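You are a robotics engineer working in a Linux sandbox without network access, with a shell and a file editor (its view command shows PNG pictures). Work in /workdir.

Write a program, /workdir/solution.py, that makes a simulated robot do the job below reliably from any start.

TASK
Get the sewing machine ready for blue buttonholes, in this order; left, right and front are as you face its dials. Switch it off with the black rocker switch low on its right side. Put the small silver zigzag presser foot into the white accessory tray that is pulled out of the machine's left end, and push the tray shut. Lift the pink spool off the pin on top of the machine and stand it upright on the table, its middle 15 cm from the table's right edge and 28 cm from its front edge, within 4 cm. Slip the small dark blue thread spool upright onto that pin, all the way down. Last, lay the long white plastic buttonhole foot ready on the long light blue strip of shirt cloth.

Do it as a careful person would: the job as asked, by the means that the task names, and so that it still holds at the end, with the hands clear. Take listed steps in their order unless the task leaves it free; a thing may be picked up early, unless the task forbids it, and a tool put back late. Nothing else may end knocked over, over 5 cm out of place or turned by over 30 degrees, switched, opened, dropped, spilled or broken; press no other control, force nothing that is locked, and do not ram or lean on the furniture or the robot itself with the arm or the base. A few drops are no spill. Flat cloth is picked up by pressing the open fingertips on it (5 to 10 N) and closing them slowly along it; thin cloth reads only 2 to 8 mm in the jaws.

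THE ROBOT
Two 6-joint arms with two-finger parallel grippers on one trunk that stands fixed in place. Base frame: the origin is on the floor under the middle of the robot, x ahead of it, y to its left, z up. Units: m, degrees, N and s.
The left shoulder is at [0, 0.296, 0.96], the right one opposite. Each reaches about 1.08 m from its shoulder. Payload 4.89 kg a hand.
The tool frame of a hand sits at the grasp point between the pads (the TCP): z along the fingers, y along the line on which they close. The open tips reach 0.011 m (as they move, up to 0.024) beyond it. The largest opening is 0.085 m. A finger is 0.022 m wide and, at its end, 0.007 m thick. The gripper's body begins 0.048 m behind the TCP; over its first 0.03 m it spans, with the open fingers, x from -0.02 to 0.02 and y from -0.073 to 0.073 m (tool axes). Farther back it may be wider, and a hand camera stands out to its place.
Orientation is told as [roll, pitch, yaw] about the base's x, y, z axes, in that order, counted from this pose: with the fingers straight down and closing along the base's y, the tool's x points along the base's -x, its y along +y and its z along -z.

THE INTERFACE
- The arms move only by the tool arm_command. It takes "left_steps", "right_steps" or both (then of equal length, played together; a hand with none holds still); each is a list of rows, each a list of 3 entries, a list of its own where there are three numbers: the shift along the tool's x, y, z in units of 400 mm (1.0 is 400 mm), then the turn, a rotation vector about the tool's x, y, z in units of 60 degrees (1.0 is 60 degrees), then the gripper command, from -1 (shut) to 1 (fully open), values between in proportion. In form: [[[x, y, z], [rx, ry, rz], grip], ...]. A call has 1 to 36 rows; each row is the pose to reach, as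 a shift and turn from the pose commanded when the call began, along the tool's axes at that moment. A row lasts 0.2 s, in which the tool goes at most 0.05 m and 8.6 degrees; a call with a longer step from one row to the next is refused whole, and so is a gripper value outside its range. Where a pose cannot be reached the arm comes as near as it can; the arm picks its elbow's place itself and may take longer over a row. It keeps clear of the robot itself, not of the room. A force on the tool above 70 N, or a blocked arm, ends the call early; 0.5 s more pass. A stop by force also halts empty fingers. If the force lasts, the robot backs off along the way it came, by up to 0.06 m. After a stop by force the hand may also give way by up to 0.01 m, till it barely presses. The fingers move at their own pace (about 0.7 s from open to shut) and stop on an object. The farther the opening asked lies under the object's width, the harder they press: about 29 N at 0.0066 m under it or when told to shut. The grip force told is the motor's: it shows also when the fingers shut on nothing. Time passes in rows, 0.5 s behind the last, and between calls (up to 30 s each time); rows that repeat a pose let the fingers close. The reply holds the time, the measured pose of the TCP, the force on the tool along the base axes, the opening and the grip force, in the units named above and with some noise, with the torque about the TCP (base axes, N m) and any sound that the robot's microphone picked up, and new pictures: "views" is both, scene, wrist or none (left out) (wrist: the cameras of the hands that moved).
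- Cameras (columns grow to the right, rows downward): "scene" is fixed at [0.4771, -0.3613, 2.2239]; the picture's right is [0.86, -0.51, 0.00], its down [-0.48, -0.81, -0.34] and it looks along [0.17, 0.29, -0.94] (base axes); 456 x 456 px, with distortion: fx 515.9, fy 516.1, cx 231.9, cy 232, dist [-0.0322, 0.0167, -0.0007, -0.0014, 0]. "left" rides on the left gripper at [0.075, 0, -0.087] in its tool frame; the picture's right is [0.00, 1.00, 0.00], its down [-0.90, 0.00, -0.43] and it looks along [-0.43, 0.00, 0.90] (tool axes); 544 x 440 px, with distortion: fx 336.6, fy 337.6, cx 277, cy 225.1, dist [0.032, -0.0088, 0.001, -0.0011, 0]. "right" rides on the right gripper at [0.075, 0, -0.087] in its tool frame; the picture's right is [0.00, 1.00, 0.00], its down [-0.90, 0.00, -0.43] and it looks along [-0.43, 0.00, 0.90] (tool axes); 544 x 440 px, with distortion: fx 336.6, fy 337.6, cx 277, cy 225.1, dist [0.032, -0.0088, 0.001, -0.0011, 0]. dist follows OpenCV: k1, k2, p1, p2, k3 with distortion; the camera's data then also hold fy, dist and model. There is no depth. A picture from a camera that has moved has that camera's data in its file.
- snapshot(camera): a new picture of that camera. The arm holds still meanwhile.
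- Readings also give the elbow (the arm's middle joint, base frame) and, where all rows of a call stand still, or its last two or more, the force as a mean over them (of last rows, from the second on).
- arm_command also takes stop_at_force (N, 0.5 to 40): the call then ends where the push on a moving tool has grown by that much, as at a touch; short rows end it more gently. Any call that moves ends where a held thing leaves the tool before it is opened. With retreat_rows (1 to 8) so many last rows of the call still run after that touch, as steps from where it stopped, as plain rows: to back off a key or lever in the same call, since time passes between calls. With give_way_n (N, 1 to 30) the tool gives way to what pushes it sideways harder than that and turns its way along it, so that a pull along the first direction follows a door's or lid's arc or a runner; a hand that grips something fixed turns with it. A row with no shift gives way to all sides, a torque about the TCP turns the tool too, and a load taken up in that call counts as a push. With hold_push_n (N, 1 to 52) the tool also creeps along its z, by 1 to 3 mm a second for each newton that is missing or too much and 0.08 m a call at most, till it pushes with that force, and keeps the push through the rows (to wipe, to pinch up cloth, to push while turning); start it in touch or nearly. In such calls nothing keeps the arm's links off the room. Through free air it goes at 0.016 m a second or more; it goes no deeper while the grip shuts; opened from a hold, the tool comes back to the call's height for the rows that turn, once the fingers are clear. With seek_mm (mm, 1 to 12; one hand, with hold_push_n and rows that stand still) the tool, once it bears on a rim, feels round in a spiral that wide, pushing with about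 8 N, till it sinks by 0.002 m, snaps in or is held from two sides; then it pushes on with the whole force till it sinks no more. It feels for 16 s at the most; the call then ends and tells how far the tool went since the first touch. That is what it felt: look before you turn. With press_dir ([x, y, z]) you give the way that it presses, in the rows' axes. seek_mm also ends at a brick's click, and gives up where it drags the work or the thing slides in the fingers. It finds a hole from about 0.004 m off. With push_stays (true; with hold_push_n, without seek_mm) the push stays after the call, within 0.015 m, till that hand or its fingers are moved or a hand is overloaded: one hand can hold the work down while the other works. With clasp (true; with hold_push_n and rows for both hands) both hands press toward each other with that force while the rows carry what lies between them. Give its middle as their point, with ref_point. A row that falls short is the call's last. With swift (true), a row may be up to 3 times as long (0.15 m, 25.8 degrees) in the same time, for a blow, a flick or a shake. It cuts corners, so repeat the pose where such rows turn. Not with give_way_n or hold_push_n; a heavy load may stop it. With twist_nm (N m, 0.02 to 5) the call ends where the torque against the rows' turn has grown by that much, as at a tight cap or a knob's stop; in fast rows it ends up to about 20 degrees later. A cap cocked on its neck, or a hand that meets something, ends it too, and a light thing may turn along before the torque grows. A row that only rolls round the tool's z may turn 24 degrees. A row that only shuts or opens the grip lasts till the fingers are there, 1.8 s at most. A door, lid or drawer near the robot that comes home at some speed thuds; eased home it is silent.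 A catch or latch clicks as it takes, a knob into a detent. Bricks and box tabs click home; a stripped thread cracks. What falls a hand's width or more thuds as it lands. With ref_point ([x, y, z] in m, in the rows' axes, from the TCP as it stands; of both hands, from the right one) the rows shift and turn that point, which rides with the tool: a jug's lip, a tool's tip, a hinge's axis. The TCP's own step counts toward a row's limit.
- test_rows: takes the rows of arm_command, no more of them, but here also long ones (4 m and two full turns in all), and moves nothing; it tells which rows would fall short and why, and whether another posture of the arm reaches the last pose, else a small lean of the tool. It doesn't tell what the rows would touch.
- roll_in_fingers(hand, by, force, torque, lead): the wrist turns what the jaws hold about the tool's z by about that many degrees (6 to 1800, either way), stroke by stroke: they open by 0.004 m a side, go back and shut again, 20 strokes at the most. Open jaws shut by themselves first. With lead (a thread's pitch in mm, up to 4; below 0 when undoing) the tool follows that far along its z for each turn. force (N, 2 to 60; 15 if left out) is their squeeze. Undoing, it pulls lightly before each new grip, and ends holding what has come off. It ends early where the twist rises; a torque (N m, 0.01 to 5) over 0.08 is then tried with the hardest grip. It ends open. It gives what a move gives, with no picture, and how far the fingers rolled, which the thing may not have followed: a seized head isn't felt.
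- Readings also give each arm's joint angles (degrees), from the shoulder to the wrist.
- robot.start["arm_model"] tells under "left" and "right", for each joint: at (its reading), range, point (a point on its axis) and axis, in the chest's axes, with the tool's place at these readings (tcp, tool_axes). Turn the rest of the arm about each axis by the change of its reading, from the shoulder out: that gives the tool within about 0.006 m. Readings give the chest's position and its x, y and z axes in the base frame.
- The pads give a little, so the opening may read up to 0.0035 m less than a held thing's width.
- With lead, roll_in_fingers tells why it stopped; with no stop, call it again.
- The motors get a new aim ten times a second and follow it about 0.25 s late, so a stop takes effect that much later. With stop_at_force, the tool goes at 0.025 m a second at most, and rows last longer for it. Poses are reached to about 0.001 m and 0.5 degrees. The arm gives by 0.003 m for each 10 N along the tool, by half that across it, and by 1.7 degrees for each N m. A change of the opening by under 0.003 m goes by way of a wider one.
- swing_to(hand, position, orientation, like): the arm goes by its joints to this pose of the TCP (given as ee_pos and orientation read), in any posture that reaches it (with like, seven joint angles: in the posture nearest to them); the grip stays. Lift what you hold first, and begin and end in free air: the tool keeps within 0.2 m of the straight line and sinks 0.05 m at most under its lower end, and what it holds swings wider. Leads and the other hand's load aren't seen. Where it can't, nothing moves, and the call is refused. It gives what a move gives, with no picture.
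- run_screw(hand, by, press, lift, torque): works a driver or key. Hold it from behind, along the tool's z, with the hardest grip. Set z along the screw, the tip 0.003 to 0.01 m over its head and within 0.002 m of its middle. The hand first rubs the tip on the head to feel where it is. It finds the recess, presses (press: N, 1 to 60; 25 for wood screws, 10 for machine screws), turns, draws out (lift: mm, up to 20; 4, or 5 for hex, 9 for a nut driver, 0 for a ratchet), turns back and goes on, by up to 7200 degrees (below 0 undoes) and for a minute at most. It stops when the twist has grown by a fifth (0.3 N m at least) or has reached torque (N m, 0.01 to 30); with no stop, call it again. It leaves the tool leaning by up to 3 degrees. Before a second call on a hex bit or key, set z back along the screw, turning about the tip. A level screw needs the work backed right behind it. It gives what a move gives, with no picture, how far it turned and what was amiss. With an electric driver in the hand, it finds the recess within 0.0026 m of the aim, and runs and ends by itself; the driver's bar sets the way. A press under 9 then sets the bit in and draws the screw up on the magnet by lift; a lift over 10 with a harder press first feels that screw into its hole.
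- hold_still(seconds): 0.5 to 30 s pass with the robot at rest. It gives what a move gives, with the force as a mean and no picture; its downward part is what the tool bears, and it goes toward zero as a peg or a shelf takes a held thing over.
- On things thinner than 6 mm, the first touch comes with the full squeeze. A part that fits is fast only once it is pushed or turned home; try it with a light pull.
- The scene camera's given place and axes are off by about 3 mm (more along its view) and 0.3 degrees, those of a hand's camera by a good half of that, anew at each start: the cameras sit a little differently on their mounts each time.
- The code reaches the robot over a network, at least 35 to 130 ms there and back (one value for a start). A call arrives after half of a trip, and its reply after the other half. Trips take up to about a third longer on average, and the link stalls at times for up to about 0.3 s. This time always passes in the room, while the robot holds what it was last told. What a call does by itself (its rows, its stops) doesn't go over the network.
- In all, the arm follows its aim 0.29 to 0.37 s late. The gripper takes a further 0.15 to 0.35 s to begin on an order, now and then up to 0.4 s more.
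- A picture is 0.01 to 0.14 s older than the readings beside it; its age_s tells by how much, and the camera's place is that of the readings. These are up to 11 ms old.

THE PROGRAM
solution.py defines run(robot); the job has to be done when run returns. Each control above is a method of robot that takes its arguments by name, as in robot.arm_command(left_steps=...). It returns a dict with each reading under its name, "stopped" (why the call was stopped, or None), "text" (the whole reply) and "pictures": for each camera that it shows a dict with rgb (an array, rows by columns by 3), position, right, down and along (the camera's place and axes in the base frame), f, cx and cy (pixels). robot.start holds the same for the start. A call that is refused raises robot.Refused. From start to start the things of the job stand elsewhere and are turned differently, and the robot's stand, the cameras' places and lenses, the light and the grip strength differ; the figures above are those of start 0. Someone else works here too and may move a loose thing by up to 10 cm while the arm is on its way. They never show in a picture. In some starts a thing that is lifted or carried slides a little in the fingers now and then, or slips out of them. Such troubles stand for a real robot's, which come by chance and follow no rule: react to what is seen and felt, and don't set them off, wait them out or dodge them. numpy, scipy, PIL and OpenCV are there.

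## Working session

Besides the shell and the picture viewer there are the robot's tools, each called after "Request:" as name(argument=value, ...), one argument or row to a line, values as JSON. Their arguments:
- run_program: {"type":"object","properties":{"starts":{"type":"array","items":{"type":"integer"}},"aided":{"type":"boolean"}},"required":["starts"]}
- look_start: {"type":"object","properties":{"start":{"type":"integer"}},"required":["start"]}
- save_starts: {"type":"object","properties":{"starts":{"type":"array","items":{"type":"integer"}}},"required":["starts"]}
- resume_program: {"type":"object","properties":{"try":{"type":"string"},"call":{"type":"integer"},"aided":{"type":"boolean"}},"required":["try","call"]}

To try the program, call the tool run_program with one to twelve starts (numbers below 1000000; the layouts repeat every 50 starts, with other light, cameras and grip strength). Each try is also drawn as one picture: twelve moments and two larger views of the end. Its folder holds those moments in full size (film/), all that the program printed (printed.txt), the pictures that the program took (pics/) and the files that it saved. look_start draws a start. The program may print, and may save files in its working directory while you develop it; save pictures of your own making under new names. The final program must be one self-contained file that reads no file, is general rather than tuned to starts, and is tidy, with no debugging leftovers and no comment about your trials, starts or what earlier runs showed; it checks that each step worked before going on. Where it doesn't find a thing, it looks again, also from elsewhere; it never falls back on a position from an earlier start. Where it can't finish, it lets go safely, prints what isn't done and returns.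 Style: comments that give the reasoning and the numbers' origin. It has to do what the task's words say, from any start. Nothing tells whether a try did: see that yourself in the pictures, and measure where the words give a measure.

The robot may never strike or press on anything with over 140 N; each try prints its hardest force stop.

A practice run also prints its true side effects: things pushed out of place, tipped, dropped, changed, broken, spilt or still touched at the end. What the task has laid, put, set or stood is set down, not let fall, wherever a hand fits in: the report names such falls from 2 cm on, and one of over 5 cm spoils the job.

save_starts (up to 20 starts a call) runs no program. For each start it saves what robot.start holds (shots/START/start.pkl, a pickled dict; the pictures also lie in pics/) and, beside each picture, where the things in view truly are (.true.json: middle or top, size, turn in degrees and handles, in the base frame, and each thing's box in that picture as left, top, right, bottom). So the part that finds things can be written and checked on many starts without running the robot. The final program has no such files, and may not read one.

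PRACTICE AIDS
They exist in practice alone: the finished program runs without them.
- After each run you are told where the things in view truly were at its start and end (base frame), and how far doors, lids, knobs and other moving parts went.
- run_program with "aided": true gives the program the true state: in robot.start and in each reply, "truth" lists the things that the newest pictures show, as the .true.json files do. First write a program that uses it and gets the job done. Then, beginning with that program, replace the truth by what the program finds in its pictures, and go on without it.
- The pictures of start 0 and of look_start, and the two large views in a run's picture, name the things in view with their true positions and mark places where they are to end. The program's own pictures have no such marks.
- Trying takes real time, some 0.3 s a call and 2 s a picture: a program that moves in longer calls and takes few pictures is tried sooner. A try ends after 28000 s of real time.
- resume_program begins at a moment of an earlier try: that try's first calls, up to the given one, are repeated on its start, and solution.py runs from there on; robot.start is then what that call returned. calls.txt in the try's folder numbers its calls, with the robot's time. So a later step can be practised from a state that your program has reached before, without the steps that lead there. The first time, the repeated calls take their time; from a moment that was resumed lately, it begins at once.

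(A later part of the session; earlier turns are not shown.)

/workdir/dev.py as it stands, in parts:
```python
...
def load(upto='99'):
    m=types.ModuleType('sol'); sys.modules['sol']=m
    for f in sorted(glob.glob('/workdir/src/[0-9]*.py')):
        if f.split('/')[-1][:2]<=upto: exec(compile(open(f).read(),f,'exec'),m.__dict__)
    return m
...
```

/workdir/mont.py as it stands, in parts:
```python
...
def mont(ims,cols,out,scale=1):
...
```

```bash
cd /workdir && cat src/20_arm.py src/25_room.py src/30_hand.py
```

```text
# ---------------------------------------------------------------------------------------------
# The arms: reach, and clearance from the room
# ---------------------------------------------------------------------------------------------

WIDEST = 0.085
FINGER_HALF_WIDTH = 0.011
FINGER_THICKNESS = 0.0075
MIRROR = np.diag([1.0, -1.0, 1.0])


def tip_length(opening):
    """How far the fingertips reach beyond the TCP. They swing on links of 57.5 mm, which gives
    the 11 mm (open) and 24 mm (shut) of the robot's data."""
    return math.sqrt(0.0575 ** 2 - (opening / 2 - 0.0057) ** 2) - 0.033


def gripper_balls(opening):
    """Balls (x, y, z, radius; tool frame) that cover the hand: first the pads, then the rest."""
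    tip, half = tip_length(opening), opening / 2
    pads = [(x, side * (half + 0.004), tip - back, 0.004)
            for side in (-1, 1) for x in (-0.007, 0.007) for back in (0.004, 0.016, 0.03)]
    rest = [(0, 0, -0.11, 0.04), (-0.04, 0, -0.115, 0.022), (0.08, 0, -0.095, 0.026), (0.055, 0, -0.12, 0.015)]
    for side in (-1, 1):
        rest += [(0, side * 0.058, -0.072, 0.016), (0, side * 0.018, -0.085, 0.028)]
        for x in (-1, 1):
            rest += [(x * 0.013, side * (half + 0.0075), tip - 0.0445, 0.0065),
                     (x * 0.013, side * (half / 2 + 0.01), tip / 2 - 0.06, 0.0065),
                     (x * 0.008, side * (half + 0.0255), tip - 0.051, 0.0065)]
    return np.array(pads), np.array(rest)


class Arm:
    """Closed-form kinematics of one arm, with the elbow up and the wrist as at the start.

    The lengths come from robot.start["arm_model"]. The left arm is the right one's mirror image."""

    def __init__(self, start, side):
        model = start["arm_model"][side]
        joints = [0, 1, 3, 4, 5, 6]   # the third of the seven readings is not a joint
        self.mirror = MIRROR if side == "left" else np.eye(3)
        points = (np.array(model["point"])[joints] + start["chest position"]) @ self.mirror
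        tcp = (np.array(model["tcp"]) + start["chest position"]) @ self.mirror
        across = heading(model["at"][0] + 90)
        self.shoulder = points[0]
        self.limits = np.array(model["range"], float)[joints]

        def in_plane(v):
            return np.linalg.norm(v - (v @ across) * across)

        self.upper, self.fore = in_plane(points[2] - points[1]), in_plane(points[3] - points[2])
        self.offset = (points[4] - points[0]) @ across
        tool_z = np.array(model["tool_axes"][2]) @ self.mirror
        self.hand = (tcp - points[4]) @ tool_z
        self.link = np.linalg.norm(tcp - self.hand * tool_z - points[4])

    def joints(self, pose, spare=0.006):
        """The joint angles for a pose, or None. `spare` of the stretch is kept, as the model is
        good to 6 mm only."""
        axes = self.mirror @ pose.R @ self.mirror
        tool_x, tool_z = axes[:, 0], axes[:, 2]
        wrist = pose.p @ self.mirror - self.hand * tool_z - self.shoulder
        far = math.hypot(wrist[0], wrist[1])
        if far < self.offset + 0.1:
            return None
        pan = azimuth_of(wrist) - math.degrees(math.asin(self.offset / far))
        out, across = heading(pan), heading(pan + 90)
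        z_out, z_across, z_up = tool_z @ out, tool_z @ across, tool_z[2]
        level = math.hypot(z_out, z_up)
        if level < 0.26:   # within 15 degrees of the wrist's dead point
            return None
        link_out, link_up = -z_up / level, z_out / level
        a, b = wrist @ out - self.link * link_out, wrist[2] - self.link * link_up
        stretch = math.hypot(a, b)
        if not 0.2 < stretch < self.upper + self.fore - spare:
            return None
        elbow = math.acos((stretch ** 2 - self.upper ** 2 - self.fore ** 2) / (2 * self.upper * self.fore))
        lift = math.atan2(a, b) - math.atan2(self.fore * math.sin(elbow), self.upper + self.fore * math.cos(elbow))
        back = -(link_out * out + link_up * UP)
        roll = math.atan2(-(back @ axes[:, 1]), back @ tool_x)
        angles = np.degrees([math.radians(pan), lift, elbow, lift + elbow + math.atan2(link_up, link_out),
                             math.acos(z_across), roll])
        within = (angles > self.limits[:, 0] + 2) & (angles < self.limits[:, 1] - 2)
        return angles if within.all() else None

    def chain(self, angles):
        """The tool's pose and balls (x, y, z, radius) along the links, for these joint angles."""
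        pan, lift, elbow, pitch, bend, roll = angles
        out, across = heading(pan), heading(pan + 90)

        def leaning(angle):
            return math.sin(math.radians(angle)) * out + math.cos(math.radians(angle)) * UP

        at_elbow = self.shoulder + self.upper * leaning(lift)
        at_pitch = at_elbow + self.fore * leaning(lift + elbow)
        link = leaning(lift + elbow - pitch + 90)
        at_bend = at_pitch + self.offset * across
        at_roll = at_bend + self.link * link
        tool_z = math.cos(math.radians(bend)) * across + math.sin(math.radians(bend)) * leaning(lift + elbow - pitch + 180)
        tool_x = -math.cos(math.radians(roll)) * link - math.sin(math.radians(roll)) * np.cross(tool_z, link)
        axes = np.column_stack([tool_x, np.cross(tool_z, tool_x), tool_z])
        inner = self.offset * across
        tubes = [(self.shoulder + inner, at_elbow + inner, 0.065, 5), (at_elbow, at_pitch, 0.05, 6),
                 (at_pitch - 0.02 * across, at_bend, 0.045, 4), (at_bend - 0.02 * link, at_roll, 0.045, 4),
                 (at_roll - 0.02 * tool_z, at_roll + 0.1 * tool_z, 0.042, 4)]
        balls = np.vstack([np.c_[np.linspace(a, b, n) @ self.mirror, np.full(n, r)] for a, b, r, n in tubes])
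        return Pose((at_roll + self.hand * tool_z) @ self.mirror, self.mirror @ axes @ self.mirror), balls


def box_gaps(balls, boxes, frame):
    """The gap of each ball to each box (rows of x, y and z limits in `frame`)."""
    centres = frame.local(balls[:, :3])[:, None]
    outside = np.maximum(boxes[:, 0::2] - centres, centres - boxes[:, 1::2])
    return np.linalg.norm(np.maximum(outside, 0), axis=2) + np.minimum(outside.max(axis=2), 0) - balls[:, 3:]


def ball_gaps(balls, others):
    return np.linalg.norm(balls[:, None, :3] - others[:, :3], axis=2) - balls[:, 3:] - others[:, 3]


# ---------------------------------------------------------------------------------------------
# The workplace
# ---------------------------------------------------------------------------------------------
# The machine's frame has its origin on the floor under the spool pin, x toward the machine's back
# and y to its left. The table's frame lies on the floor under its front right corner, with the
# same directions. So z is the height above the floor in both.

TABLE_Z = 0.76
PIN_SEAT_Z, PIN_TIP_Z, PIN_RADIUS = 1.054, 1.114, 0.0025
SWITCH_OFF = vec(-0.046, -0.0765, 0.8115)   # the middle of the rocker's lower half, marked O
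TRAY_TRAVEL = 0.1
TRAY_TOP_Z, BIN_FLOOR_Z = 0.845, 0.782
TRAY_END_Y = 0.385                          # the end face, pulled out
BIN_X, BIN_Y = (-0.062, -0.02), (0.241, 0.335)

SPOOL_RADIUS, SPOOL_HEIGHT, THREAD_RADIUS = 0.0145, 0.054, 0.013
ZIGZAG_SIZE = vec(0.031, 0.016, 0.006)
BUTTONHOLE_SIZE = vec(0.107, 0.02, 0.009)

MACHINE_BOXES = np.array([
    [-0.085, 0.03, -0.072, 0.222, TABLE_Z, 1.052],      # body and head
    [-0.105, -0.08, -0.055, 0.21, 0.855, 1.035],        # dials and keys
    [-0.097, 0.03, -0.072, 0.222, TABLE_Z, 0.845],      # bed
    [-0.097, 0.025, 0.2, 0.29, TABLE_Z, 0.78],          # base plate
    [-0.063, 0.023, 0.2, 0.236, TABLE_Z, TRAY_TOP_Z],   # free arm
    [-0.065, 0.02, -0.1, -0.07, 0.955, 1.04],           # hand wheel
    [-0.052, -0.036, -0.04, -0.015, 1.05, 1.075],       # bobbin winder
    [-0.012, 0.06, -0.16, -0.07, 0.4, 0.826],           # leads
    [0.28, 1.0, -2.0, 2.0, 0.0, 3.0],                   # back wall
    [-2.0, 1.0, -2.0, -0.78, 0.0, 3.0],                 # side wall
    [0.03, 0.3, 0.29, 1.5, 1.3, 1.4],                   # shelf
    [0.15, 0.3, 0.42, 0.62, 0.9, 1.3],                  # lamp
    [0.11, 0.3, 0.24, 1.5, TABLE_Z, 0.9],               # thread rack and jars
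    [-0.25, 0.3, 0.58, 1.5, TABLE_Z, 0.8],              # other sewing things
])
TRAY_BOXES = np.array([                                 # pulled out
    [-0.092, -0.0625, 0.221, 0.385, TABLE_Z, TRAY_TOP_Z],   # front cover
    [-0.092, 0.018, 0.34, 0.389, TABLE_Z, TRAY_TOP_Z],      # end cap with its grip
    [-0.02, -0.016, 0.236, 0.34, TABLE_Z, 0.806],           # the bin's back wall
])
PIN_BOX = np.array([[-0.015, 0.015, -0.015, 0.015, PIN_SEAT_Z, PIN_TIP_Z]])
TABLE_BOX = np.array([[0.0, 0.79, 0.0, 1.6, 0.65, TABLE_Z]])
ROBOT_BOXES = np.array([[-0.15, 0.17, -0.56, 0.56, 0.0, 0.8], [-0.15, 0.02, -0.05, 0.05, 0.8, 2.0]])   # plate, mast
BASE = level_pose(0, 0, 0, 0)


class Room:
    """What the arms have to keep clear of."""

    def __init__(self):
        self.machine = None   # the frames, once they are found
        self.table = None
        self.things = {}      # balls (x, y, z, radius) round the loose things, by name

    def gap(self, pads, rest, ignore=()):
        """The least gap between the balls and the room. The pads may come down to the table."""
        if self.machine is None:
            return 1.0
        balls = np.vstack([pads, rest])
        boxes = [MACHINE_BOXES] + [box for name, box in (("tray", TRAY_BOXES), ("pin", PIN_BOX)) if name not in ignore]
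        gaps = [box_gaps(balls, np.vstack(boxes), self.machine).min(), box_gaps(rest, TABLE_BOX, self.table).min()]
        gaps += [ball_gaps(balls, thing).min() for name, thing in self.things.items() if name not in ignore]
        return min(gaps)


# ---------------------------------------------------------------------------------------------
# Moving a hand
# ---------------------------------------------------------------------------------------------

MAX_ROWS = 36
ROW_SHIFT, ROW_TURN = 0.04, 7.0   # a little under the 0.05 m and 8.6 degrees that a row may have
FEEL_SHIFT = 0.0015               # a stop acts 0.3 s late: rows this short overshoot by about 2 mm
TRAVEL_GAP = 0.025
CRUISE_Z = TABLE_Z + SPOOL_HEIGHT + 0.006   # nothing loose on the table is taller

# The hand camera in the tool's frame, as the robot's data give it.
CAMERA_MOUNT = Pose(vec(0.075, 0, -0.0875), turn("y", -25.55) @ turn("z", 90))


class Lost(Trouble):
    """What the hand held has left it."""


def between(a, b, share):
    return Pose(a.p + share * (b.p - a.p), spin(share * rotation_vector(b.R @ a.R.T)) @ a.R)


def eased(length):
    """Shares of a way that is `length` full rows long, with a gentle start and end."""
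    count = math.ceil(length) + (2 if length > 1.5 else 1)
    speed = np.minimum(np.minimum(np.arange(count) + 0.7, np.arange(count)[::-1] + 0.7), 2.0)
    return np.cumsum(speed) / speed.sum()


class Hand:
    def __init__(self, robot, side, room):
        self.robot, self.side, self.room = robot, side, room
        self.arm = Arm(robot.start, side)
        self.other = None
        self.grip = 1.0
        self.load = np.zeros((0, 4))   # balls round what it holds, in the tool's frame
        self.mount_error = None
        self.read(robot.start)

    def read(self, reply):
        turned = Rotation.from_euler("xyz", reply[self.side + "_orientation"], degrees=True)
        self.pose = Pose(np.array(reply[self.side + "_ee_pos"], float), turned.as_matrix() @ FINGERS_DOWN)
        self.angles = np.delete(np.array(reply[self.side + "_joint angles"], float), 2)
        self.opening = reply[self.side + "_opening"]
        self.force = np.array(reply[self.side + "_contact_force"], float)
        self.reply = reply

    @property
    def holding(self):
        return len(self.load) > 0

    # ----- what is free -----

    def balls(self, angles, opening):
        """The balls of the pads (with the load), of the rest of the hand and of the links."""
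        pose, links = self.arm.chain(angles)
        pads, rest = gripper_balls(opening)
        pads = np.vstack([pads, self.load])
        return np.c_[pose(pads[:, :3]), pads[:, 3]], np.c_[pose(rest[:, :3]), rest[:, 3]], links

    def gap_at(self, angles, opening=None, ignore=(), cruising=False):
        pads, rest, links = self.balls(angles, self.opening if opening is None else opening)
        balls = np.vstack([pads, rest, links])
        # The upper arm (the links' first five balls) is always near the robot's own plate.
        gaps = [self.room.gap(pads, np.vstack([rest, links]), ignore),
                box_gaps(np.vstack([pads, rest, links[5:]]), ROBOT_BOXES, BASE).min(),
                ball_gaps(np.vstack([pads, rest]), links[:10]).min()]
        if "other arm" not in ignore:
            gaps.append(ball_gaps(balls, np.vstack(self.other.balls(self.other.angles, WIDEST))).min() - 0.02)
        if cruising:
            gaps.append(np.min(balls[:, 2] - balls[:, 3]) - CRUISE_Z + TRAVEL_GAP)
        return min(gaps)

    def gap(self, poses, opening=None, ignore=()):
        """The least gap over these poses; -1 if one is out of reach."""
        joints = [self.arm.joints(pose) for pose in poses]
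        if any(j is None for j in joints) or np.abs(np.diff(joints, axis=0)).max(initial=0) > 90:
            return -1.0
        return min(self.gap_at(j, opening, ignore) for j in joints)

    def effort(self, pose):
        """How far the joints have to turn to get there."""
        return np.abs((self.arm.joints(pose) - self.angles) * [2, 2, 1.5, 1, 1, 0.5]).sum()

    # ----- moves -----

    def play(self, poses, **options):
        """Go through the poses, one a row. Gives why the robot stopped early, or None."""
        for first in range(0, len(poses), MAX_ROWS):
            rows = [[(self.pose.local(pose.p) / 0.4).tolist(),
                     (rotation_vector(self.pose.R.T @ pose.R) / 60).tolist(), self.grip]
                    for pose in poses[first:first + MAX_ROWS]]
            self.read(self.robot.arm_command(**{self.side + "_steps": rows}, **options))
            self.check_load()
            if self.reply["stopped"]:
                return self.reply["stopped"]
        return None

    def check_load(self):
        if self.holding and self.opening < 0.002:
            self.load = np.zeros((0, 4))
            raise Lost("it slipped out of the fingers")

    def free_move(self, poses):
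        stopped = self.play(poses)
        if stopped:
            raise Trouble(f"the {self.side} arm was stopped: {stopped}")
        if np.linalg.norm(self.pose.p - poses[-1].p) > 0.01:
            raise Trouble(f"the {self.side} arm fell short")

    def line(self, target, row_shift=ROW_SHIFT):
        """Go straight to a pose through free air."""
        length = max(np.linalg.norm(target.p - self.pose.p) / row_shift,
                     np.linalg.norm(rotation_vector(target.R @ self.pose.R.T)) / ROW_TURN)
        self.free_move([between(self.pose, target, share) for share in eased(length)])

    def settle(self, target, within=0.0004):
        """A move ends up to 1 mm off; short further moves take most of that out."""
        for _ in range(3):
            if np.linalg.norm(target.p - self.pose.p) < within:
                break
            self.line(target)

    def feel(self, target, force, row_shift=FEEL_SHIFT):
        """Go slowly toward a pose. Tells whether a touch of this force ended the move."""
        count = max(2, math.ceil(np.linalg.norm(target.p - self.pose.p) / row_shift))
        poses = [between(self.pose, target, (k + 1) / count) for k in range(count)]
        return self.play(poses, stop_at_force=force) is not None

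    def open_to(self, opening):
        self.grip = float(np.clip(2 * opening / WIDEST - 1, -1, 1))
        self.play([self.pose])

    def route(self, goal):
        """Joint angles from here to `goal` between which straight joint moves are free."""
        here = self.arm.joints(self.pose, spare=0)
        here = self.angles if here is None else here
        there = self.arm.joints(goal)
        if there is None:
            raise Trouble(f"the {self.side} arm cannot reach there")
        ends = [self.gap_at(j, cruising=True) for j in (here, there)]

        def free(a, b):
            for j in np.linspace(a, b, math.ceil(np.abs(b - a).max() / 2.5) + 2):
                # Close to a tight end the way can only be as wide as it is there.
                need = min([TRAVEL_GAP] + [gap - 0.003 + 0.0005 * np.abs(j - end).max()
                                           for gap, end in zip(ends, (here, there))])
                if self.gap_at(j, cruising=True) < need:
                    return False
            return True

        def lifted(pose, other):
            """Stations over a pose: straight up, drawn toward the robot, or level with the other end."""
            home = unit((self.arm.shoulder @ self.arm.mirror - pose.p) * [1, 1, 0])
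            shifts = [up * UP + back * home for back in (0, 0.1, 0.2) for up in (0, 0.05, 0.12, 0.22) if up or back]
            shifts += [(other.p[2] - pose.p[2] + up) * UP for up in (0, 0.05) if other.p[2] > pose.p[2]]
            return [j for j in (self.arm.joints(pose.shifted(s)) for s in shifts) if j is not None]

        outs = [here] + [j for j in lifted(self.pose, goal) if free(here, j)]
        ins = [there] + [j for j in lifted(goal, self.pose) if free(j, there)]
        ways = sorted((np.array([here, a, b, there]) for a in outs for b in ins),
                      key=lambda way: np.linalg.norm(np.diff(way, axis=0), axis=1).sum())
        for way in ways:
            if free(way[1], way[2]):
                return way
        raise Trouble(f"no free way for the {self.side} arm")

    def travel(self, goal):
        """Go to a pose by a free way. It is laid out in joint angles, so that no joint meets its limit."""
        way = self.route(goal)
        fine = np.vstack([np.linspace(a, b, math.ceil(np.abs(b - a).max()) + 1, endpoint=False)
                          for a, b in zip(way, way[1:])] + [way[-1]])
        poses = [self.arm.chain(j)[0] for j in fine]
        rows = np.cumsum([0] + [max(np.linalg.norm(b.p - a.p) / ROW_SHIFT, np.abs(step).max() / 9,
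                                    np.linalg.norm(rotation_vector(b.R @ a.R.T)) / ROW_TURN, 1e-9)
                                for a, b, step in zip(poses, poses[1:], np.diff(fine, axis=0))])
        at = eased(rows[-1]) * rows[-1]
        self.free_move([self.arm.chain(j)[0] for j in np.column_stack([np.interp(at, rows, c) for c in fine.T])])

    def park(self):
        """Wait high up, in front of the own shoulder and turned a little outward."""
        for pan in (-20, -8, 5):
            angles = vec(pan, -20, 95, 75, 90, pan)
            if self.gap_at(angles, ignore=("other arm",)) > 0.05:
                break
        if np.abs(angles - self.angles).max() > 3:
            self.travel(self.arm.chain(angles)[0])

    # ----- the camera -----

    def picture(self):
        return Picture(self.robot.snapshot(camera=self.side)["pictures"][self.side], self.mount_error)

    def viewpoints(self, target, distance, toward=UP, slack=30):
        """Free poses that show `target` above the fingers in the picture, seen from about the
        direction `toward`; the best come first."""
        options = []
        for tilt, azimuth, roll, off in itertools.product(range(-20, 81, 10), range(-90, 91, 30), (0, 180), (14, 22)):
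            axes = tool_axes(tilt, azimuth, roll)
            sight = turn("y", -off)[:, 2]
            error = math.degrees(math.acos(np.clip(-axes @ sight @ toward, -1, 1)))
            pose = putting(CAMERA_MOUNT.p + distance * sight, target, axes)
            if error < slack and self.arm.joints(pose, spare=0.015) is not None:
                options.append((15 * error + self.effort(pose), len(options), pose))
        return (pose for _, _, pose in sorted(options)
                if self.gap_at(self.arm.joints(pose), cruising=True) > TRAVEL_GAP)

    def look(self, target, distance, toward=UP, slack=30):
        pose = next(self.viewpoints(target, distance, toward, slack), None)
        if pose is None:
            raise Trouble(f"the {self.side} hand finds no place to look from")
        self.travel(pose)
        return self.picture()
```

```bash
cd /workdir && cat aided.py dev.py calib_test.py geo.py mont.py truth.py short.sh
```

```text
# ---- development only: aided flow ----
import pickle
LOG=[]
class Spy:
    def __init__(s,robot):
        s.r=robot; s.start=robot.start; s.Refused=robot.Refused; s.T={}; s.take(robot.start); s.n=0
    def take(s,r):
        th=r.get('truth')
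        if isinstance(th,dict): th=th['things']
        s.now=th
        for t in th or []:
            n=t['name']
            if n=='thread spool':
                s.T['spools']=[u for u in th if u['name']==n]; continue
            if n=='accessory tray' and 'top' in t: n='trayfloor'
            s.T[n]=t
    def arm_command(s,**k):
        r=s.r.arm_command(**k); s.n+=1; h='left' if 'left_steps' in k else 'right'
        extra=[l for l in r['text'].split('\n') if not l.startswith(('left_','right_','time_s','chest'))]
        print(' ',s.n,r['time_s'],h,len(k[h+'_steps']),{a:b for a,b in k.items() if 'steps' not in a},r[h+'_ee_pos'],r[h+'_orientation'],'F',r[h+'_contact_force'],'w',r[h+'_opening'],r[h+'_grip_force'],r['stopped'],extra)
        s.last=r
        return r
    def snapshot(s,camera):
        r=s.r.snapshot(camera=camera); s.n+=1; s.take(r)
        LOG.append(dict(n=s.n,camera=camera,tag=s.tag,position=r['pictures'][camera]['position'],truth=s.now,last={k:v for k,v in getattr(s,'last',s.start).items() if k not in('pictures','truth','arm_model','text')}))
        pickle.dump(LOG,open('log.pkl','wb'))
        print(' ',s.n,'snapshot',camera,s.tag)
        return r
    tag=''
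def best(options,score):
    s=[(score(o),i) for i,o in enumerate(options)]
    v,i=max(s); print('best',round(v,4),i,len(options)); return options[i]
def run(robot):
    robot=Spy(robot); room=Room()
    L,R=Hand(robot,'left',room),Hand(robot,'right',room); L.other,R.other=R,L
    T=robot.T
    def tag(t): robot.tag=t
    tag('first')
    for h,y in((L,.28),(R,-.2)):
        h.travel(Pose(vec(.45,y,1.28),tool_axes(35,0))); h.picture()
    P=np.array(T['table right end']['top'])-[-.185,.116,.76]
    M=room.machine=level_pose(*P,0); room.table=M.shifted(vec(-.515,-.074,0))
    L.park()
    tag('machine'); R.look(M([-.085,.05,.93]),.4,M.R@unit(vec(-1,0,1)))
    tag('corner'); R.look(M([-.38,.0,.76]),.45)
    tag('table'); R.look(M([-.27,.12,.76]),.42)
    blue=np.array(min(T['spools'],key=lambda t:t['centre'][2])['centre'])
    room.things['blue']=np.array([[*blue[:2],.775,.02],[*blue[:2],.8,.02]])
    # switch
    corner=vec(-.0105,.007,tip_length(0))
    def press(o): return putting(corner,M(SWITCH_OFF),M.R@tool_axes(*o))
    o=best([(t,a) for t in(45,) for a in(70,60,50)],lambda o:min(.004,R.gap([press(o).backed(.05),press(o).backed(.012)],0)))
    p=press(o); tag('switch')
    R.travel(p.backed(.08)); R.picture(); R.open_to(0)
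    R.line(p.shifted(M.R@vec(0,-.012,0))); R.picture()
    print('press',R.feel(p.shifted(M.R@vec(0,.008,0)),8,.001),M.local(R.pose(corner)))
    R.line(p.shifted(M.R@vec(0,-.02,0))); R.line(p.backed(.08)); R.open_to(WIDEST); tag('switched'); R.picture()
    print(T['power switch']['now'])
    R.park()
    # zigzag
    def flat(h,name,size,key):
        tag('find '+key); h.look(np.array(T[name]['centre']),.35)
        for attempt in range(4):
            t=T[name]; c=np.array(t['centre']); c[2]=TABLE_Z
            opts=[]
            for k in ((0,1,2,3) if key=='zigzag' else (0,2)):
              for tilt in (0,-10,10,-20,20):
                w=size[1] if k%2==0 else size[0]
                ax=tool_axes(tilt,t['yaw']+90+90*k)
                opts.append((putting(vec(np.sign(tilt)*.008,0,tip_length(w)),c+.002*UP,ax),w,tilt,k))
            pose,w,tilt,k=best(opts,lambda o:min(.008,h.gap([o[0],o[0].raised(.07)],o[1]+.014,(key,)))-abs(o[2])*1e-4-(o[3]%2)*5e-4-(h.effort(o[0])*1e-7 if h.arm.joints(o[0]) is not None else 0))
            print('grasp',tilt,k)
            h.travel(pose.raised(.07)); tag('above '+key); h.picture()
            if np.linalg.norm(np.array(T[name]['centre'])[:2]-c[:2])>.002: print('MOVED',c,T[name]); continue
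            h.open_to(w+.014); h.line(pose.raised(.012)); tag('low '+key); h.picture()
            if np.linalg.norm(np.array(T[name]['centre'])[:2]-c[:2])>.002: print('MOVED low',c,T[name]); h.line(pose.raised(.07)); h.open_to(WIDEST); continue
            print('table',h.feel(pose.raised(-.008),3),h.pose.p[2]-pose.p[2])
            h.line(h.pose.raised(.0012+tip_length(w)-tip_length(w+.014)))
            h.open_to(0); h.load=np.array([[0,0,.02,.008]]); h.line(h.pose.raised(.08)); tag('held '+key); h.picture(); print(T[name])
            return
    flat(L,'zigzag presser foot',ZIGZAG_SIZE,'zigzag')
    tip=vec(0,0,tip_length(.016)); w=L.opening
    def drop(o): return putting(tip,M([o[0],o[1],o[2]]),M.R@turn('x',-o[4])@tool_axes(o[3],0))
    def score(o):
        p=drop(o)
        if L.arm.joints(p) is None: return -9
        return min(.003,L.gap([p,p.backed(.03),p.backed(.075).shifted(vec(-.01,0,0))],w+.008))*20-o[2]+.78-o[3]*1e-5-o[4]*1e-5
    L.load=np.zeros((0,4))
    o=best(list(itertools.product((-.039,-.036,-.033),(.28,.288),(.784,.79,.796,.802,.81),(0,4,8,12,16),(0,8))),score); print(o); p=drop(o)
    L.load=np.array([[0,0,.02,.008]])
    above=p.backed(.075).shifted(vec(-.01,0,0))
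    L.travel(above); tag('over tray'); L.picture(); L.line(p.backed(.065)); L.line(p.backed(.035)); 
    print('tray floor',L.feel(p.backed(-.004),3),M.local(L.pose(tip)))
    L.line(L.pose.backed(.001)); L.load=np.zeros((0,4)); L.open_to(w+.01); L.line(p.backed(.065)); L.line(above); L.open_to(WIDEST)
    tag('in tray'); L.look(M([-.04,.29,.79]),.2); print(T['zigzag presser foot'])
    tip=vec(-.0105,-.007,tip_length(0))
    def push(o,y): return putting(tip,M([-.035,y,.81]),M.R@tool_axes(*o))
    o=best([(t,a) for t in(45,) for a in(-80,-65,-50,-35)],lambda o:min(.01,L.gap([push(o,.41).raised(.06),push(o,.41),push(o,.28)],0,('tray',)))-o[1]*1e-6); print(o)
    L.open_to(0); L.travel(push(o,.41).raised(.06)); L.line(push(o,.41)); L.line(push(o,.395))
    print('tray',L.feel(push(o,.278),15,.004),M.local(L.pose(tip)))
    L.line(push(o,.33)); L.open_to(WIDEST); tag('tray shut'); L.picture(); L.look(M([-.04,.29,.84]),.25); print(T['accessory tray'])
    L.park()
    # spools
    G=vec(0,0,.01)
    def at(xy,z,az): return putting(G,vec(xy[0],xy[1],z),tool_axes(60,az,180))
    def sc(o):
        h,az=o; ps=[at(P,1.085,az),at(P,1.152,az)]
        g=h.gap(ps,.06,('pin','other arm'))
        if g<0: return -9
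        j=h.arm.joints(ps[1]); return min(g,.01)*1000+min(j[2],50)/5+min(175-abs(j[5]),15)/3+(h is R)*4+(j[4]<90)*5
    h,az=best([(h,a) for h in(R,L) for a in range(-90,91,5)],sc); print(h.side,az)
    def table_az(xy,ign):
        def sc(a):
            ps=[at(xy,.791,a),at(xy,.86,a).backed(.03)]; g=h.gap(ps,.06,ign)
            return -9 if g<0 else min(g,.015)*1000-h.effort(ps[1])/100
        return best(list(range(-120,121,10)),sc)
    pin=at(P,1.085,az)
    h.travel(pin.raised(.06).backed(.03)); tag('pink above'); h.picture(); h.open_to(.055); h.line(pin.raised(.05)); h.line(pin); tag('pink low'); h.picture()
    h.open_to(0); tag('pink gripped'); h.picture()
    load=np.array([[*(G+k*tool_axes(60,0,180)[2]),.018] for k in(-.018,.01)])
    h.load=load; h.feel(pin.raised(.067),10,.005); tag('pink lifted'); h.picture()
    goal=room.table([.28,.15,0]); a=table_az(goal,()); p=at(goal,.791,a)
    h.travel(p.raised(.07)); tag('pink over table'); h.picture(); h.line(p.raised(.012)); print('set',h.feel(p.raised(-.01),2.5),h.pose.p[2]-p.p[2])
    h.load=np.zeros((0,4)); h.open_to(.055); h.line(p.raised(.06).backed(.03)); h.open_to(WIDEST); tag('pink stood'); h.picture(); print(T['spools'])
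    room.things['pink']=np.array([[*goal[:2],.775,.02],[*goal[:2],.8,.02]])
    h.travel(pin.raised(.06).backed(.03)); tag('pin'); h.picture(); h.line(pin.raised(.06)); h.picture(); h.line(pin.raised(.06).backed(.06)); h.picture()
    tag('find blue'); h.look(blue,.35)
    def bl(): return np.array(max([t for t in T['spools'] if t['centre'][2]<.9],key=lambda t:np.linalg.norm(np.array(t['centre'])[:2]-goal[:2]))['centre'])
    for attempt in range(3):
        blue=bl(); p=at(blue,.791,table_az(blue,('blue',)))
        h.travel(p.raised(.06).backed(.03)); tag('blue above'); h.picture()
        if np.linalg.norm(bl()-blue)>.002: print('MOVED',blue,bl()); h.look(blue,.35); continue
        break
    h.open_to(.055); h.line(p.raised(.05)); h.line(p); tag('blue low'); h.picture(); h.open_to(0); h.load=load; room.things.pop('blue')
    h.line(p.raised(.07)); tag('blue lifted'); h.picture()
    h.travel(pin.raised(.067)); tag('blue over pin'); h.picture(); print(T['spools'])
    sp=np.array(min(T['spools'],key=lambda t:np.linalg.norm(np.array(t['centre'])-h.pose(G)))['centre'])
    d=(P-sp)*[1,1,0]; print('off',d); p=h.pose.shifted(d); h.settle(p)
    print('pin',h.feel(p.raised(-.02),2.5,.001),h.pose.p[2]-pin.p[2])
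    print('pin',h.feel(p.raised(-.075),4,.002),h.pose.p[2]-pin.p[2])
    h.load=np.zeros((0,4)); h.open_to(.055); h.line(pin.raised(.06).backed(.03)); h.open_to(WIDEST); tag('blue on'); h.picture(); print(T['spools'])
    h.park()
    h=L if T['white buttonhole foot']['centre'][1]>0 else R
    flat(h,'white buttonhole foot',BUTTONHOLE_SIZE,'buttonhole')
    c=np.array(T['shirt placket strip']['centre'])
    p=best([putting(vec(0,0,tip_length(.02)),c+.003*UP,tool_axes(0,a)) for a in(90,-90)],lambda p:-h.effort(p))
    h.travel(p.raised(.08)); tag('over strip'); h.picture(); h.line(p.raised(.012)); print('set',h.feel(p.raised(-.01),2.5),h.pose.p[2]-p.p[2])
    h.line(h.pose.raised(.001)); h.load=np.zeros((0,4)); h.open_to(.036); h.line(p.raised(.08)); h.open_to(WIDEST); tag('laid'); h.picture(); h.look(c,.35); h.park()
import glob,json,cv2,numpy as np,types,sys
def load(upto='99'):
    m=types.ModuleType('sol'); sys.modules['sol']=m
    for f in sorted(glob.glob('/workdir/src/[0-9]*.py')):
        if f.split('/')[-1][:2]<=upto: exec(compile(open(f).read(),f,'exec'),m.__dict__)
    return m
def data(path):
    path=path.replace('.png','')
    d=json.load(open(path+'.json')); d['rgb']=cv2.imread(path+'.png')[...,::-1]; return d
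def bgr(pic): return np.ascontiguousarray(pic.rgb[...,::-1].clip(0,255).astype(np.uint8))
def overlay(pic,uv,box=None,k=3,gamma=.7,col=(0,255,0)):
    im=(255*(bgr(pic)/255.)**gamma).astype(np.uint8)
    x0,y0,x1,y1=box or (0,0,im.shape[1],im.shape[0])
    x0=max(0,x0);y0=max(0,y0)
    o=cv2.resize(im[y0:y1,x0:x1],None,fx=k,fy=k,interpolation=cv2.INTER_CUBIC)
    for u,v in np.reshape(uv,(-1,2)): cv2.circle(o,(int((u-x0+.5)*k*8),int((v-y0+.5)*k*8)),8,col,-1,cv2.LINE_AA,3)
    return o
def into(g,upto='99'):
    m=load(upto); g.update({k:v for k,v in m.__dict__.items() if not k.startswith('__')}); return m
from dev import *; S=into(globals(),'10')
from mont import mont
a=25.55
MOUNT=Pose(vec(0.075,0,-0.0875),np.array([[0,1,0],[-np.cos(np.radians(a)),0,-np.sin(np.radians(a))],[-np.sin(np.radians(a)),0,np.cos(np.radians(a))]]).T)
def model(o):
    E=[]
    for s in (-1,1):
        E+=[edge((-.011,s*(.0427+o[0]),-.025),(-.011,s*(.0427+o[0]),.004),(0,-s,0),10),
            edge((-.011,s*.0435,-.0265+o[1]),(-.011,s*.0455,-.0265+o[1]),(0,0,-1),4),
            edge((.011,s*.0447,-.0265+o[2]),(.011,s*.0477,-.0265+o[2]),(0,0,1),4),
            edge((.011,s*(.0438+o[3]),-.025),(.011,s*(.0438+o[3]),.004),(0,s,0),10),
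            edge((.011,s*(.0488+o[4]),-.025),(.011,s*(.0488+o[4]),-.001),(0,-s,0),10),
            edge((-.006,s*(.0427+o[5]),.011),(.005,s*(.0427+o[5]),.011),(0,-s,0),6),
            edge((.009,s*.0433,.0105+o[6]),(.009,s*.0445,.0105+o[6]),(0,0,1),4)]
    return np.concatenate(E),np.concatenate([[i%7]*len(e) for i,e in enumerate(E)])
def cam(x): return MOUNT@Pose(x[:3],spin(x[3:]))
def calib(pic,M):
    ch=np.sqrt(pic.grey)
    # coarse shift
    uv=pic.pixels(M,MOUNT)
    best=max((np.sum(np.minimum(sample(ch,uv[:,0]+[du,dv]+1.5*n)-sample(ch,uv[:,0]+[du,dv]-1.5*n),2)),du,dv) for n in [find_edges(ch,uv,1,0)[1]] for du in range(-16,17,2) for dv in range(-16,17,2))
    x0=vec(-best[1]*.1/337,-best[2]*.1/337,0,0,0,0)
    return fit_outline([(ch,.5,lambda x:pic.pixels(M,cam(x)))],x0,[.001,.001,.001,.15,.15,.15],[5,3,2],.6)
if __name__=='__main__':
  pics=[Picture(data(f'shots/{s}/pics/000_{h}')) for s in range(60) for h in('left','right')]
  o=np.zeros(7)
  for it in range(3):
    M,idx=model(o); X=[];Rr=[[] for _ in range(7)];sup=[]
    for pic in pics:
        f=calib(pic,M); X.append(f.values); sup.append(f.support)
    X=np.array(X); sup=np.array(sup); mean=X.mean(0)
    print(it,'mean',(mean*[1e3,1e3,1e3,1,1,1]).round(2),'sd',(X.std(0)*[1e3,1e3,1e3,1,1,1]).round(2),'support',np.percentile(sup,[0,10,50,90]).round(2))
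    # learn offsets: residuals with the mean removed
    for pic,x in zip(pics,X):
        uv=pic.pixels(M,cam(x)); pl,n,ok=find_edges(np.sqrt(pic.grey),uv,2,.5)
        u0=pic.pixels(M,cam(x-mean))[:,0]; u1=pic.pixels(model(o+1e-4)[0],cam(x-mean))[:,0]
        d=np.sum((pl-u0)*n,1)/np.sum((u1-u0)*n,1)*1e-4
        for k in range(7): Rr[k]+=list(d[ok&(idx==k)])
    o+=[np.median(r) for r in Rr]; print((o*1000).round(2),[round(np.std(r)*1000,2) for r in Rr])
  mont([overlay(p,p.pixels(M,cam(x))[:,0],(40,255,520,440),2) for p,x in list(zip(pics,X))[:4]],2,'v/a.png')
  print(X[:,0:3].__abs__().max(0))
import json,cv2,numpy as np
class Cam:
        d=json.load(open(path+'.json')); s.d=d
        s.img=cv2.imread(path+'.png')
        s.p=np.array(d['position']); s.R=np.array([d['right'],d['down'],d['along']])
        s.K=np.array([[d['f'],0,d['cx']],[0,d['fy'],d['cy']],[0,0,1]]); s.dist=np.array(d['dist'],float)
    def ray(s,uv):
        n=cv2.undistortPoints(np.array(uv,float).reshape(-1,1,2),s.K,s.dist).reshape(-1,2)
        r=np.c_[n,np.ones(len(n))]@s.R
        return (r/np.linalg.norm(r,axis=1)[:,None]).squeeze()
    def proj(s,X):
        c=(np.array(X,float).reshape(-1,3)-s.p)@s.R.T
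        return cv2.projectPoints(c,np.zeros(3),np.zeros(3),s.K,s.dist)[0].squeeze()
    def plane(s,uv,v,ax=2):
        r=s.ray(uv); return s.p+r*((v-s.p[ax])/r[...,ax])[...,None]
def tri(obs):
    A=np.zeros((3,3));b=np.zeros(3)
    for c,uv in obs:
        r=c.ray(uv);M=np.eye(3)-np.outer(r,r);A+=M;b+=M@c.p
    X=np.linalg.solve(A,b)
    return X,[np.round(c.proj(X)-uv,1).tolist() for c,uv in obs]
def crop(c,x0,y0,x1,y1,k=4,step=20,gamma=1):
    im=c.img if hasattr(c,'img') else c
    im=(255*(im/255.)**gamma).astype(np.uint8)
    o=cv2.resize(im[y0:y1,x0:x1],None,fx=k,fy=k,interpolation=cv2.INTER_CUBIC)
    if step:
      for x in range(-(-x0//step)*step,x1,step):
        X=int((x-x0+.5)*k); cv2.line(o,(X,0),(X,8),(0,255,0),1); cv2.putText(o,str(x),(X-10,20),0,.35,(0,255,255))
        for y in range(-(-y0//step)*step,y1,step):
            cv2.circle(o,(X,int((y-y0+.5)*k)),1,(0,255,0),-1)
      for y in range(-(-y0//step)*step,y1,step):
        Y=int((y-y0+.5)*k); cv2.putText(o,str(y),(0,Y+4),0,.35,(0,255,255))
    return o
import sys,cv2,numpy as np
def mont(ims,cols,out,scale=1):
    h=max(i.shape[0] for i in ims); w=max(i.shape[1] for i in ims)
    rows=(len(ims)+cols-1)//cols
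    M=np.zeros((rows*h,cols*w,3),np.uint8)
    for k,i in enumerate(ims):
        if i.ndim==2: i=cv2.cvtColor(i,cv2.COLOR_GRAY2BGR)
        M[k//cols*h:k//cols*h+i.shape[0],k%cols*w:k%cols*w+i.shape[1]]=i
    if scale!=1: M=cv2.resize(M,None,fx=scale,fy=scale,interpolation=cv2.INTER_CUBIC if scale>1 else cv2.INTER_AREA)
    cv2.imwrite(out,M)
if __name__=='__main__':
    out,cols,scale=sys.argv[1],int(sys.argv[2]),float(sys.argv[3])
    mont([cv2.imread(f) for f in sys.argv[4:]],cols,out,scale)
import json,pickle,numpy as np
def parse(things):
    T={}
    for t in things:
        n=t['name']
        if n=='thread spool': n='pink' if t['centre'][2]>0.95 else 'blue'
        if n=='accessory tray' and 'top' in t: n='trayfloor'
        T.setdefault(n,t)
    return T
def truth(s):
    th=[]
    for c in ['scene','left','right']:
        th+=json.load(open(f'/workdir/shots/{s}/pics/000_{c}.true.json'))['things']
    return parse(th)
def start(s): return pickle.load(open(f'/workdir/shots/{s}/start.pkl','rb'))
sed -E "s/\"(left|right) joints allow[^\"]*\",? ?//; s/'stops so far[^']*',? ?//; s/, 'stopped in row.*//; s/\['stopped in row.*//; s/the force on the tool changed by as much as was asked; the commanded pose now lies on the row's line, as far along as the tool got/TOUCH/; s/ None \[\]//; s/stop_at_force/saf/" $1 | cut -c1-${2:-260}
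```

```bash
cd /workdir && ls runs/006_start6 runs/006_start6/pics | tr '\n' ' ' && python3 -c "
import pickle
L=pickle.load(open('runs/006_start6/log.pkl','rb'))
import glob
fs=sorted(glob.glob('runs/006_start6/pics/*.png'))
print(len(L),len(fs))
for l in L: print(l['n'],l['camera'],l['tag'],l['last']['time_s'])
"; cat runs/006_start6/calls.txt | cut -c1-80 | head -130 | tr '\n' ';'
```

```text
runs/006_start6: calls.txt film film.png log.pkl pics printed.txt solution.py  runs/006_start6/pics: 000_left.json 000_left.png 000_right.json 000_right.png 000_scene.json 000_scene.png 002_left.json 002_left.png 005_right.json 005_right.png 009_right.json 009_right.png 012_right.json 012_right.png 014_right.json 014_right.png 017_right.json 017_right.png 020_right.json 020_right.png 026_right.json 026_right.png 030_left.json 030_left.png 033_left.json 033_left.png 036_left.json 036_left.png 042_left.json 042_left.png 045_left.json 045_left.png 057_left.json 057_left.png 068_left.json 068_left.png 071_left.json 071_left.png 075_right.json 075_right.png 079_right.json 079_right.png 081_right.json 081_right.png 084_right.json 084_right.png 086_right.json 086_right.png 093_right.json 093_right.png 096_right.json 096_right.png 098_right.json 098_right.png 100_right.json 100_right.png 102_right.json 102_right.png 105_right.json 105_right.png 109_right.json 109_right.png 112_right.json 112_right.png 115_right.json 115_right.png 125_right.json 125_right.png 129_left.json 129_left.png 131_left.json 131_left.png 135_left.json 135_left.png 34 37
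2 left first 2.5
4 right first 5.5
7 right machine 11.2
9 right corner 16.9
11 right table 19.9
13 right switch 26.7
16 right switch 30.2
21 right switched 39.7
24 left find zigzag 47.7
26 left above zigzag 50.8
29 left low zigzag 53.9
34 left held zigzag 61.1
36 left over tray 66.2
46 left in tray 82.5
54 left tray shut 103.3
56 left tray shut 111.2
59 right pink above 122.5
63 right pink low 126.5
65 right pink gripped 128.1
67 right pink lifted 131.7
69 right pink over table 136.5
75 right pink stood 144.8
77 right pin 150.1
79 right pin 151.3
81 right pin 152.7
83 right find blue 156.4
85 right blue above 159.8
89 right blue low 163.8
92 right blue lifted 166.9
94 right blue over pin 172.0
103 right blue on 190.5
106 left find buttonhole 200.7
108 left above buttonhole 204.2
111 left low buttonhole 207.3
1 2.5 s arm_command;2 2.6 s snapshot;3 5.5 s arm_command;4 5.6 s snapshot;5 8.2 s arm_command;6 11.2 s arm_command;7 11.3 s snapshot;8 16.9 s arm_command;9 17.0 s snapshot;10 19.9 s arm_command;11 20.0 s snapshot;12 26.7 s arm_command;13 26.8 s snapshot;14 28.7 s arm_command;15 30.2 s arm_command;16 30.3 s snapshot;17 35.2 s arm_command;18 36.3 s arm_command;19 37.8 s arm_command;20 39.7 s arm_command;21 39.8 s snapshot;22 44.2 s arm_command;23 47.7 s arm_command;24 47.8 s snapshot;25 50.8 s arm_command;26 50.9 s snapshot;27 52.6 s arm_command;28 53.9 s arm_command;29 54.0 s snapshot;30 57.1 s arm_command;31 58.2 s arm_command;32 59.6 s arm_command;33 61.1 s arm_command;34 61.2 s snapshot;35 66.2 s arm_command;36 66.3 s snapshot;37 67.4 s arm_command;38 68.5 s arm_command;39 72.7 s arm_command;40 73.8 s arm_command;41 75.1 s arm_command;42 76.4 s arm_command;43 77.5 s arm_command;44 79.2 s arm_command;45 82.5 s arm_command;46 82.6 s snapshot;47 84.6 s arm_command;48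 91.0 s arm_command;49 92.5 s arm_command;50 93.6 s arm_command;51 100.3 s arm_command;52 101.6 s arm_command;53 103.3 s arm_command;54 103.3 s snapshot;55 111.2 s arm_command;56 111.2 s snapshot;57 116.5 s arm_command;58 122.5 s arm_command;59 122.6 s snapshot;60 124.1 s arm_command;61 125.2 s arm_command;62 126.5 s arm_command;63 126.6 s snapshot;64 128.1 s arm_command;65 128.2 s snapshot;66 131.7 s arm_command;67 131.8 s snapshot;68 136.5 s arm_command;69 136.6 s snapshot;70 137.9 s arm_command;71 140.6 s arm_command;72 142.0 s arm_command;73 143.5 s arm_command;74 144.8 s arm_command;75 144.9 s snapshot;76 150.1 s arm_command;77 150.2 s snapshot;78 151.3 s arm_command;79 151.3 s snapshot;80 152.7 s arm_command;81 152.8 s snapshot;82 156.4 s arm_command;83 156.5 s snapshot;84 159.8 s arm_command;85 159.9 s snapshot;86 161.4 s arm_command;87 162.5 s arm_command;88 163.8 s arm_command;89 163.9 s snapshot;90 165.4 s arm_command;91 166.9 s arm_command;92 167.0 s snapshot;93 172.0 s arm_command;94 172.0 s snapshot;95 173.2 s arm_command;96 174.2 s arm_command;97 175.4 s arm_command;98 180.1 s arm_command;99 186.2 s arm_command;100 187.5 s arm_command;101 189.0 s arm_command;102 190.5 s arm_command;103 190.5 s snapshot;104 196.7 s arm_command;105 200.7 s arm_command;106 200.8 s snapshot;107 204.2 s arm_command;108 204.2 s snapshot;109 206.0 s arm_command;110 207.3 s arm_command;111 207.3 s snapshot;112 210.3 s arm_command;113 211.4 s arm_command;114 212.7 s arm_command;115 214.0 s arm_command;
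```

```bash
cd /workdir && cat > runlog.py <<'E'
import pickle,glob,os
def runlog(d):
    L=pickle.load(open(d+'/log.pkl','rb'))
    fs=[f[:-4] for f in sorted(glob.glob(d+'/pics/*.png'),key=lambda f:int(os.path.basename(f).split('_')[0])) if not os.path.basename(f).startswith('000_')]
    for l,f in zip(L,fs): l['path']=f
    return [l for l in L if 'path' in l]
if __name__=='__main__':
    import sys,cv2
    from mont import mont
    L=runlog(sys.argv[1]); ims=[]
    for l in L:
        if any(k in l['tag'] for k in sys.argv[4:]) or len(sys.argv)<5:
            im=cv2.imread(l['path']+'.png'); cv2.putText(im,os.path.basename(l['path'])+' '+l['tag'],(4,16),0,.55,(0,255,255),1,cv2.LINE_AA); ims.append(im)
    mont(ims,int(sys.argv[2]),'v/a.png',float(sys.argv[3])); print(len(ims))
E
python3 runlog.py runs/006_start6 3 1 zigzag buttonhole; cp v/a.png v/b.png; python3 runlog.py runs/006_start6 3 1 first machine corner table switch
```

```text
7
9
```

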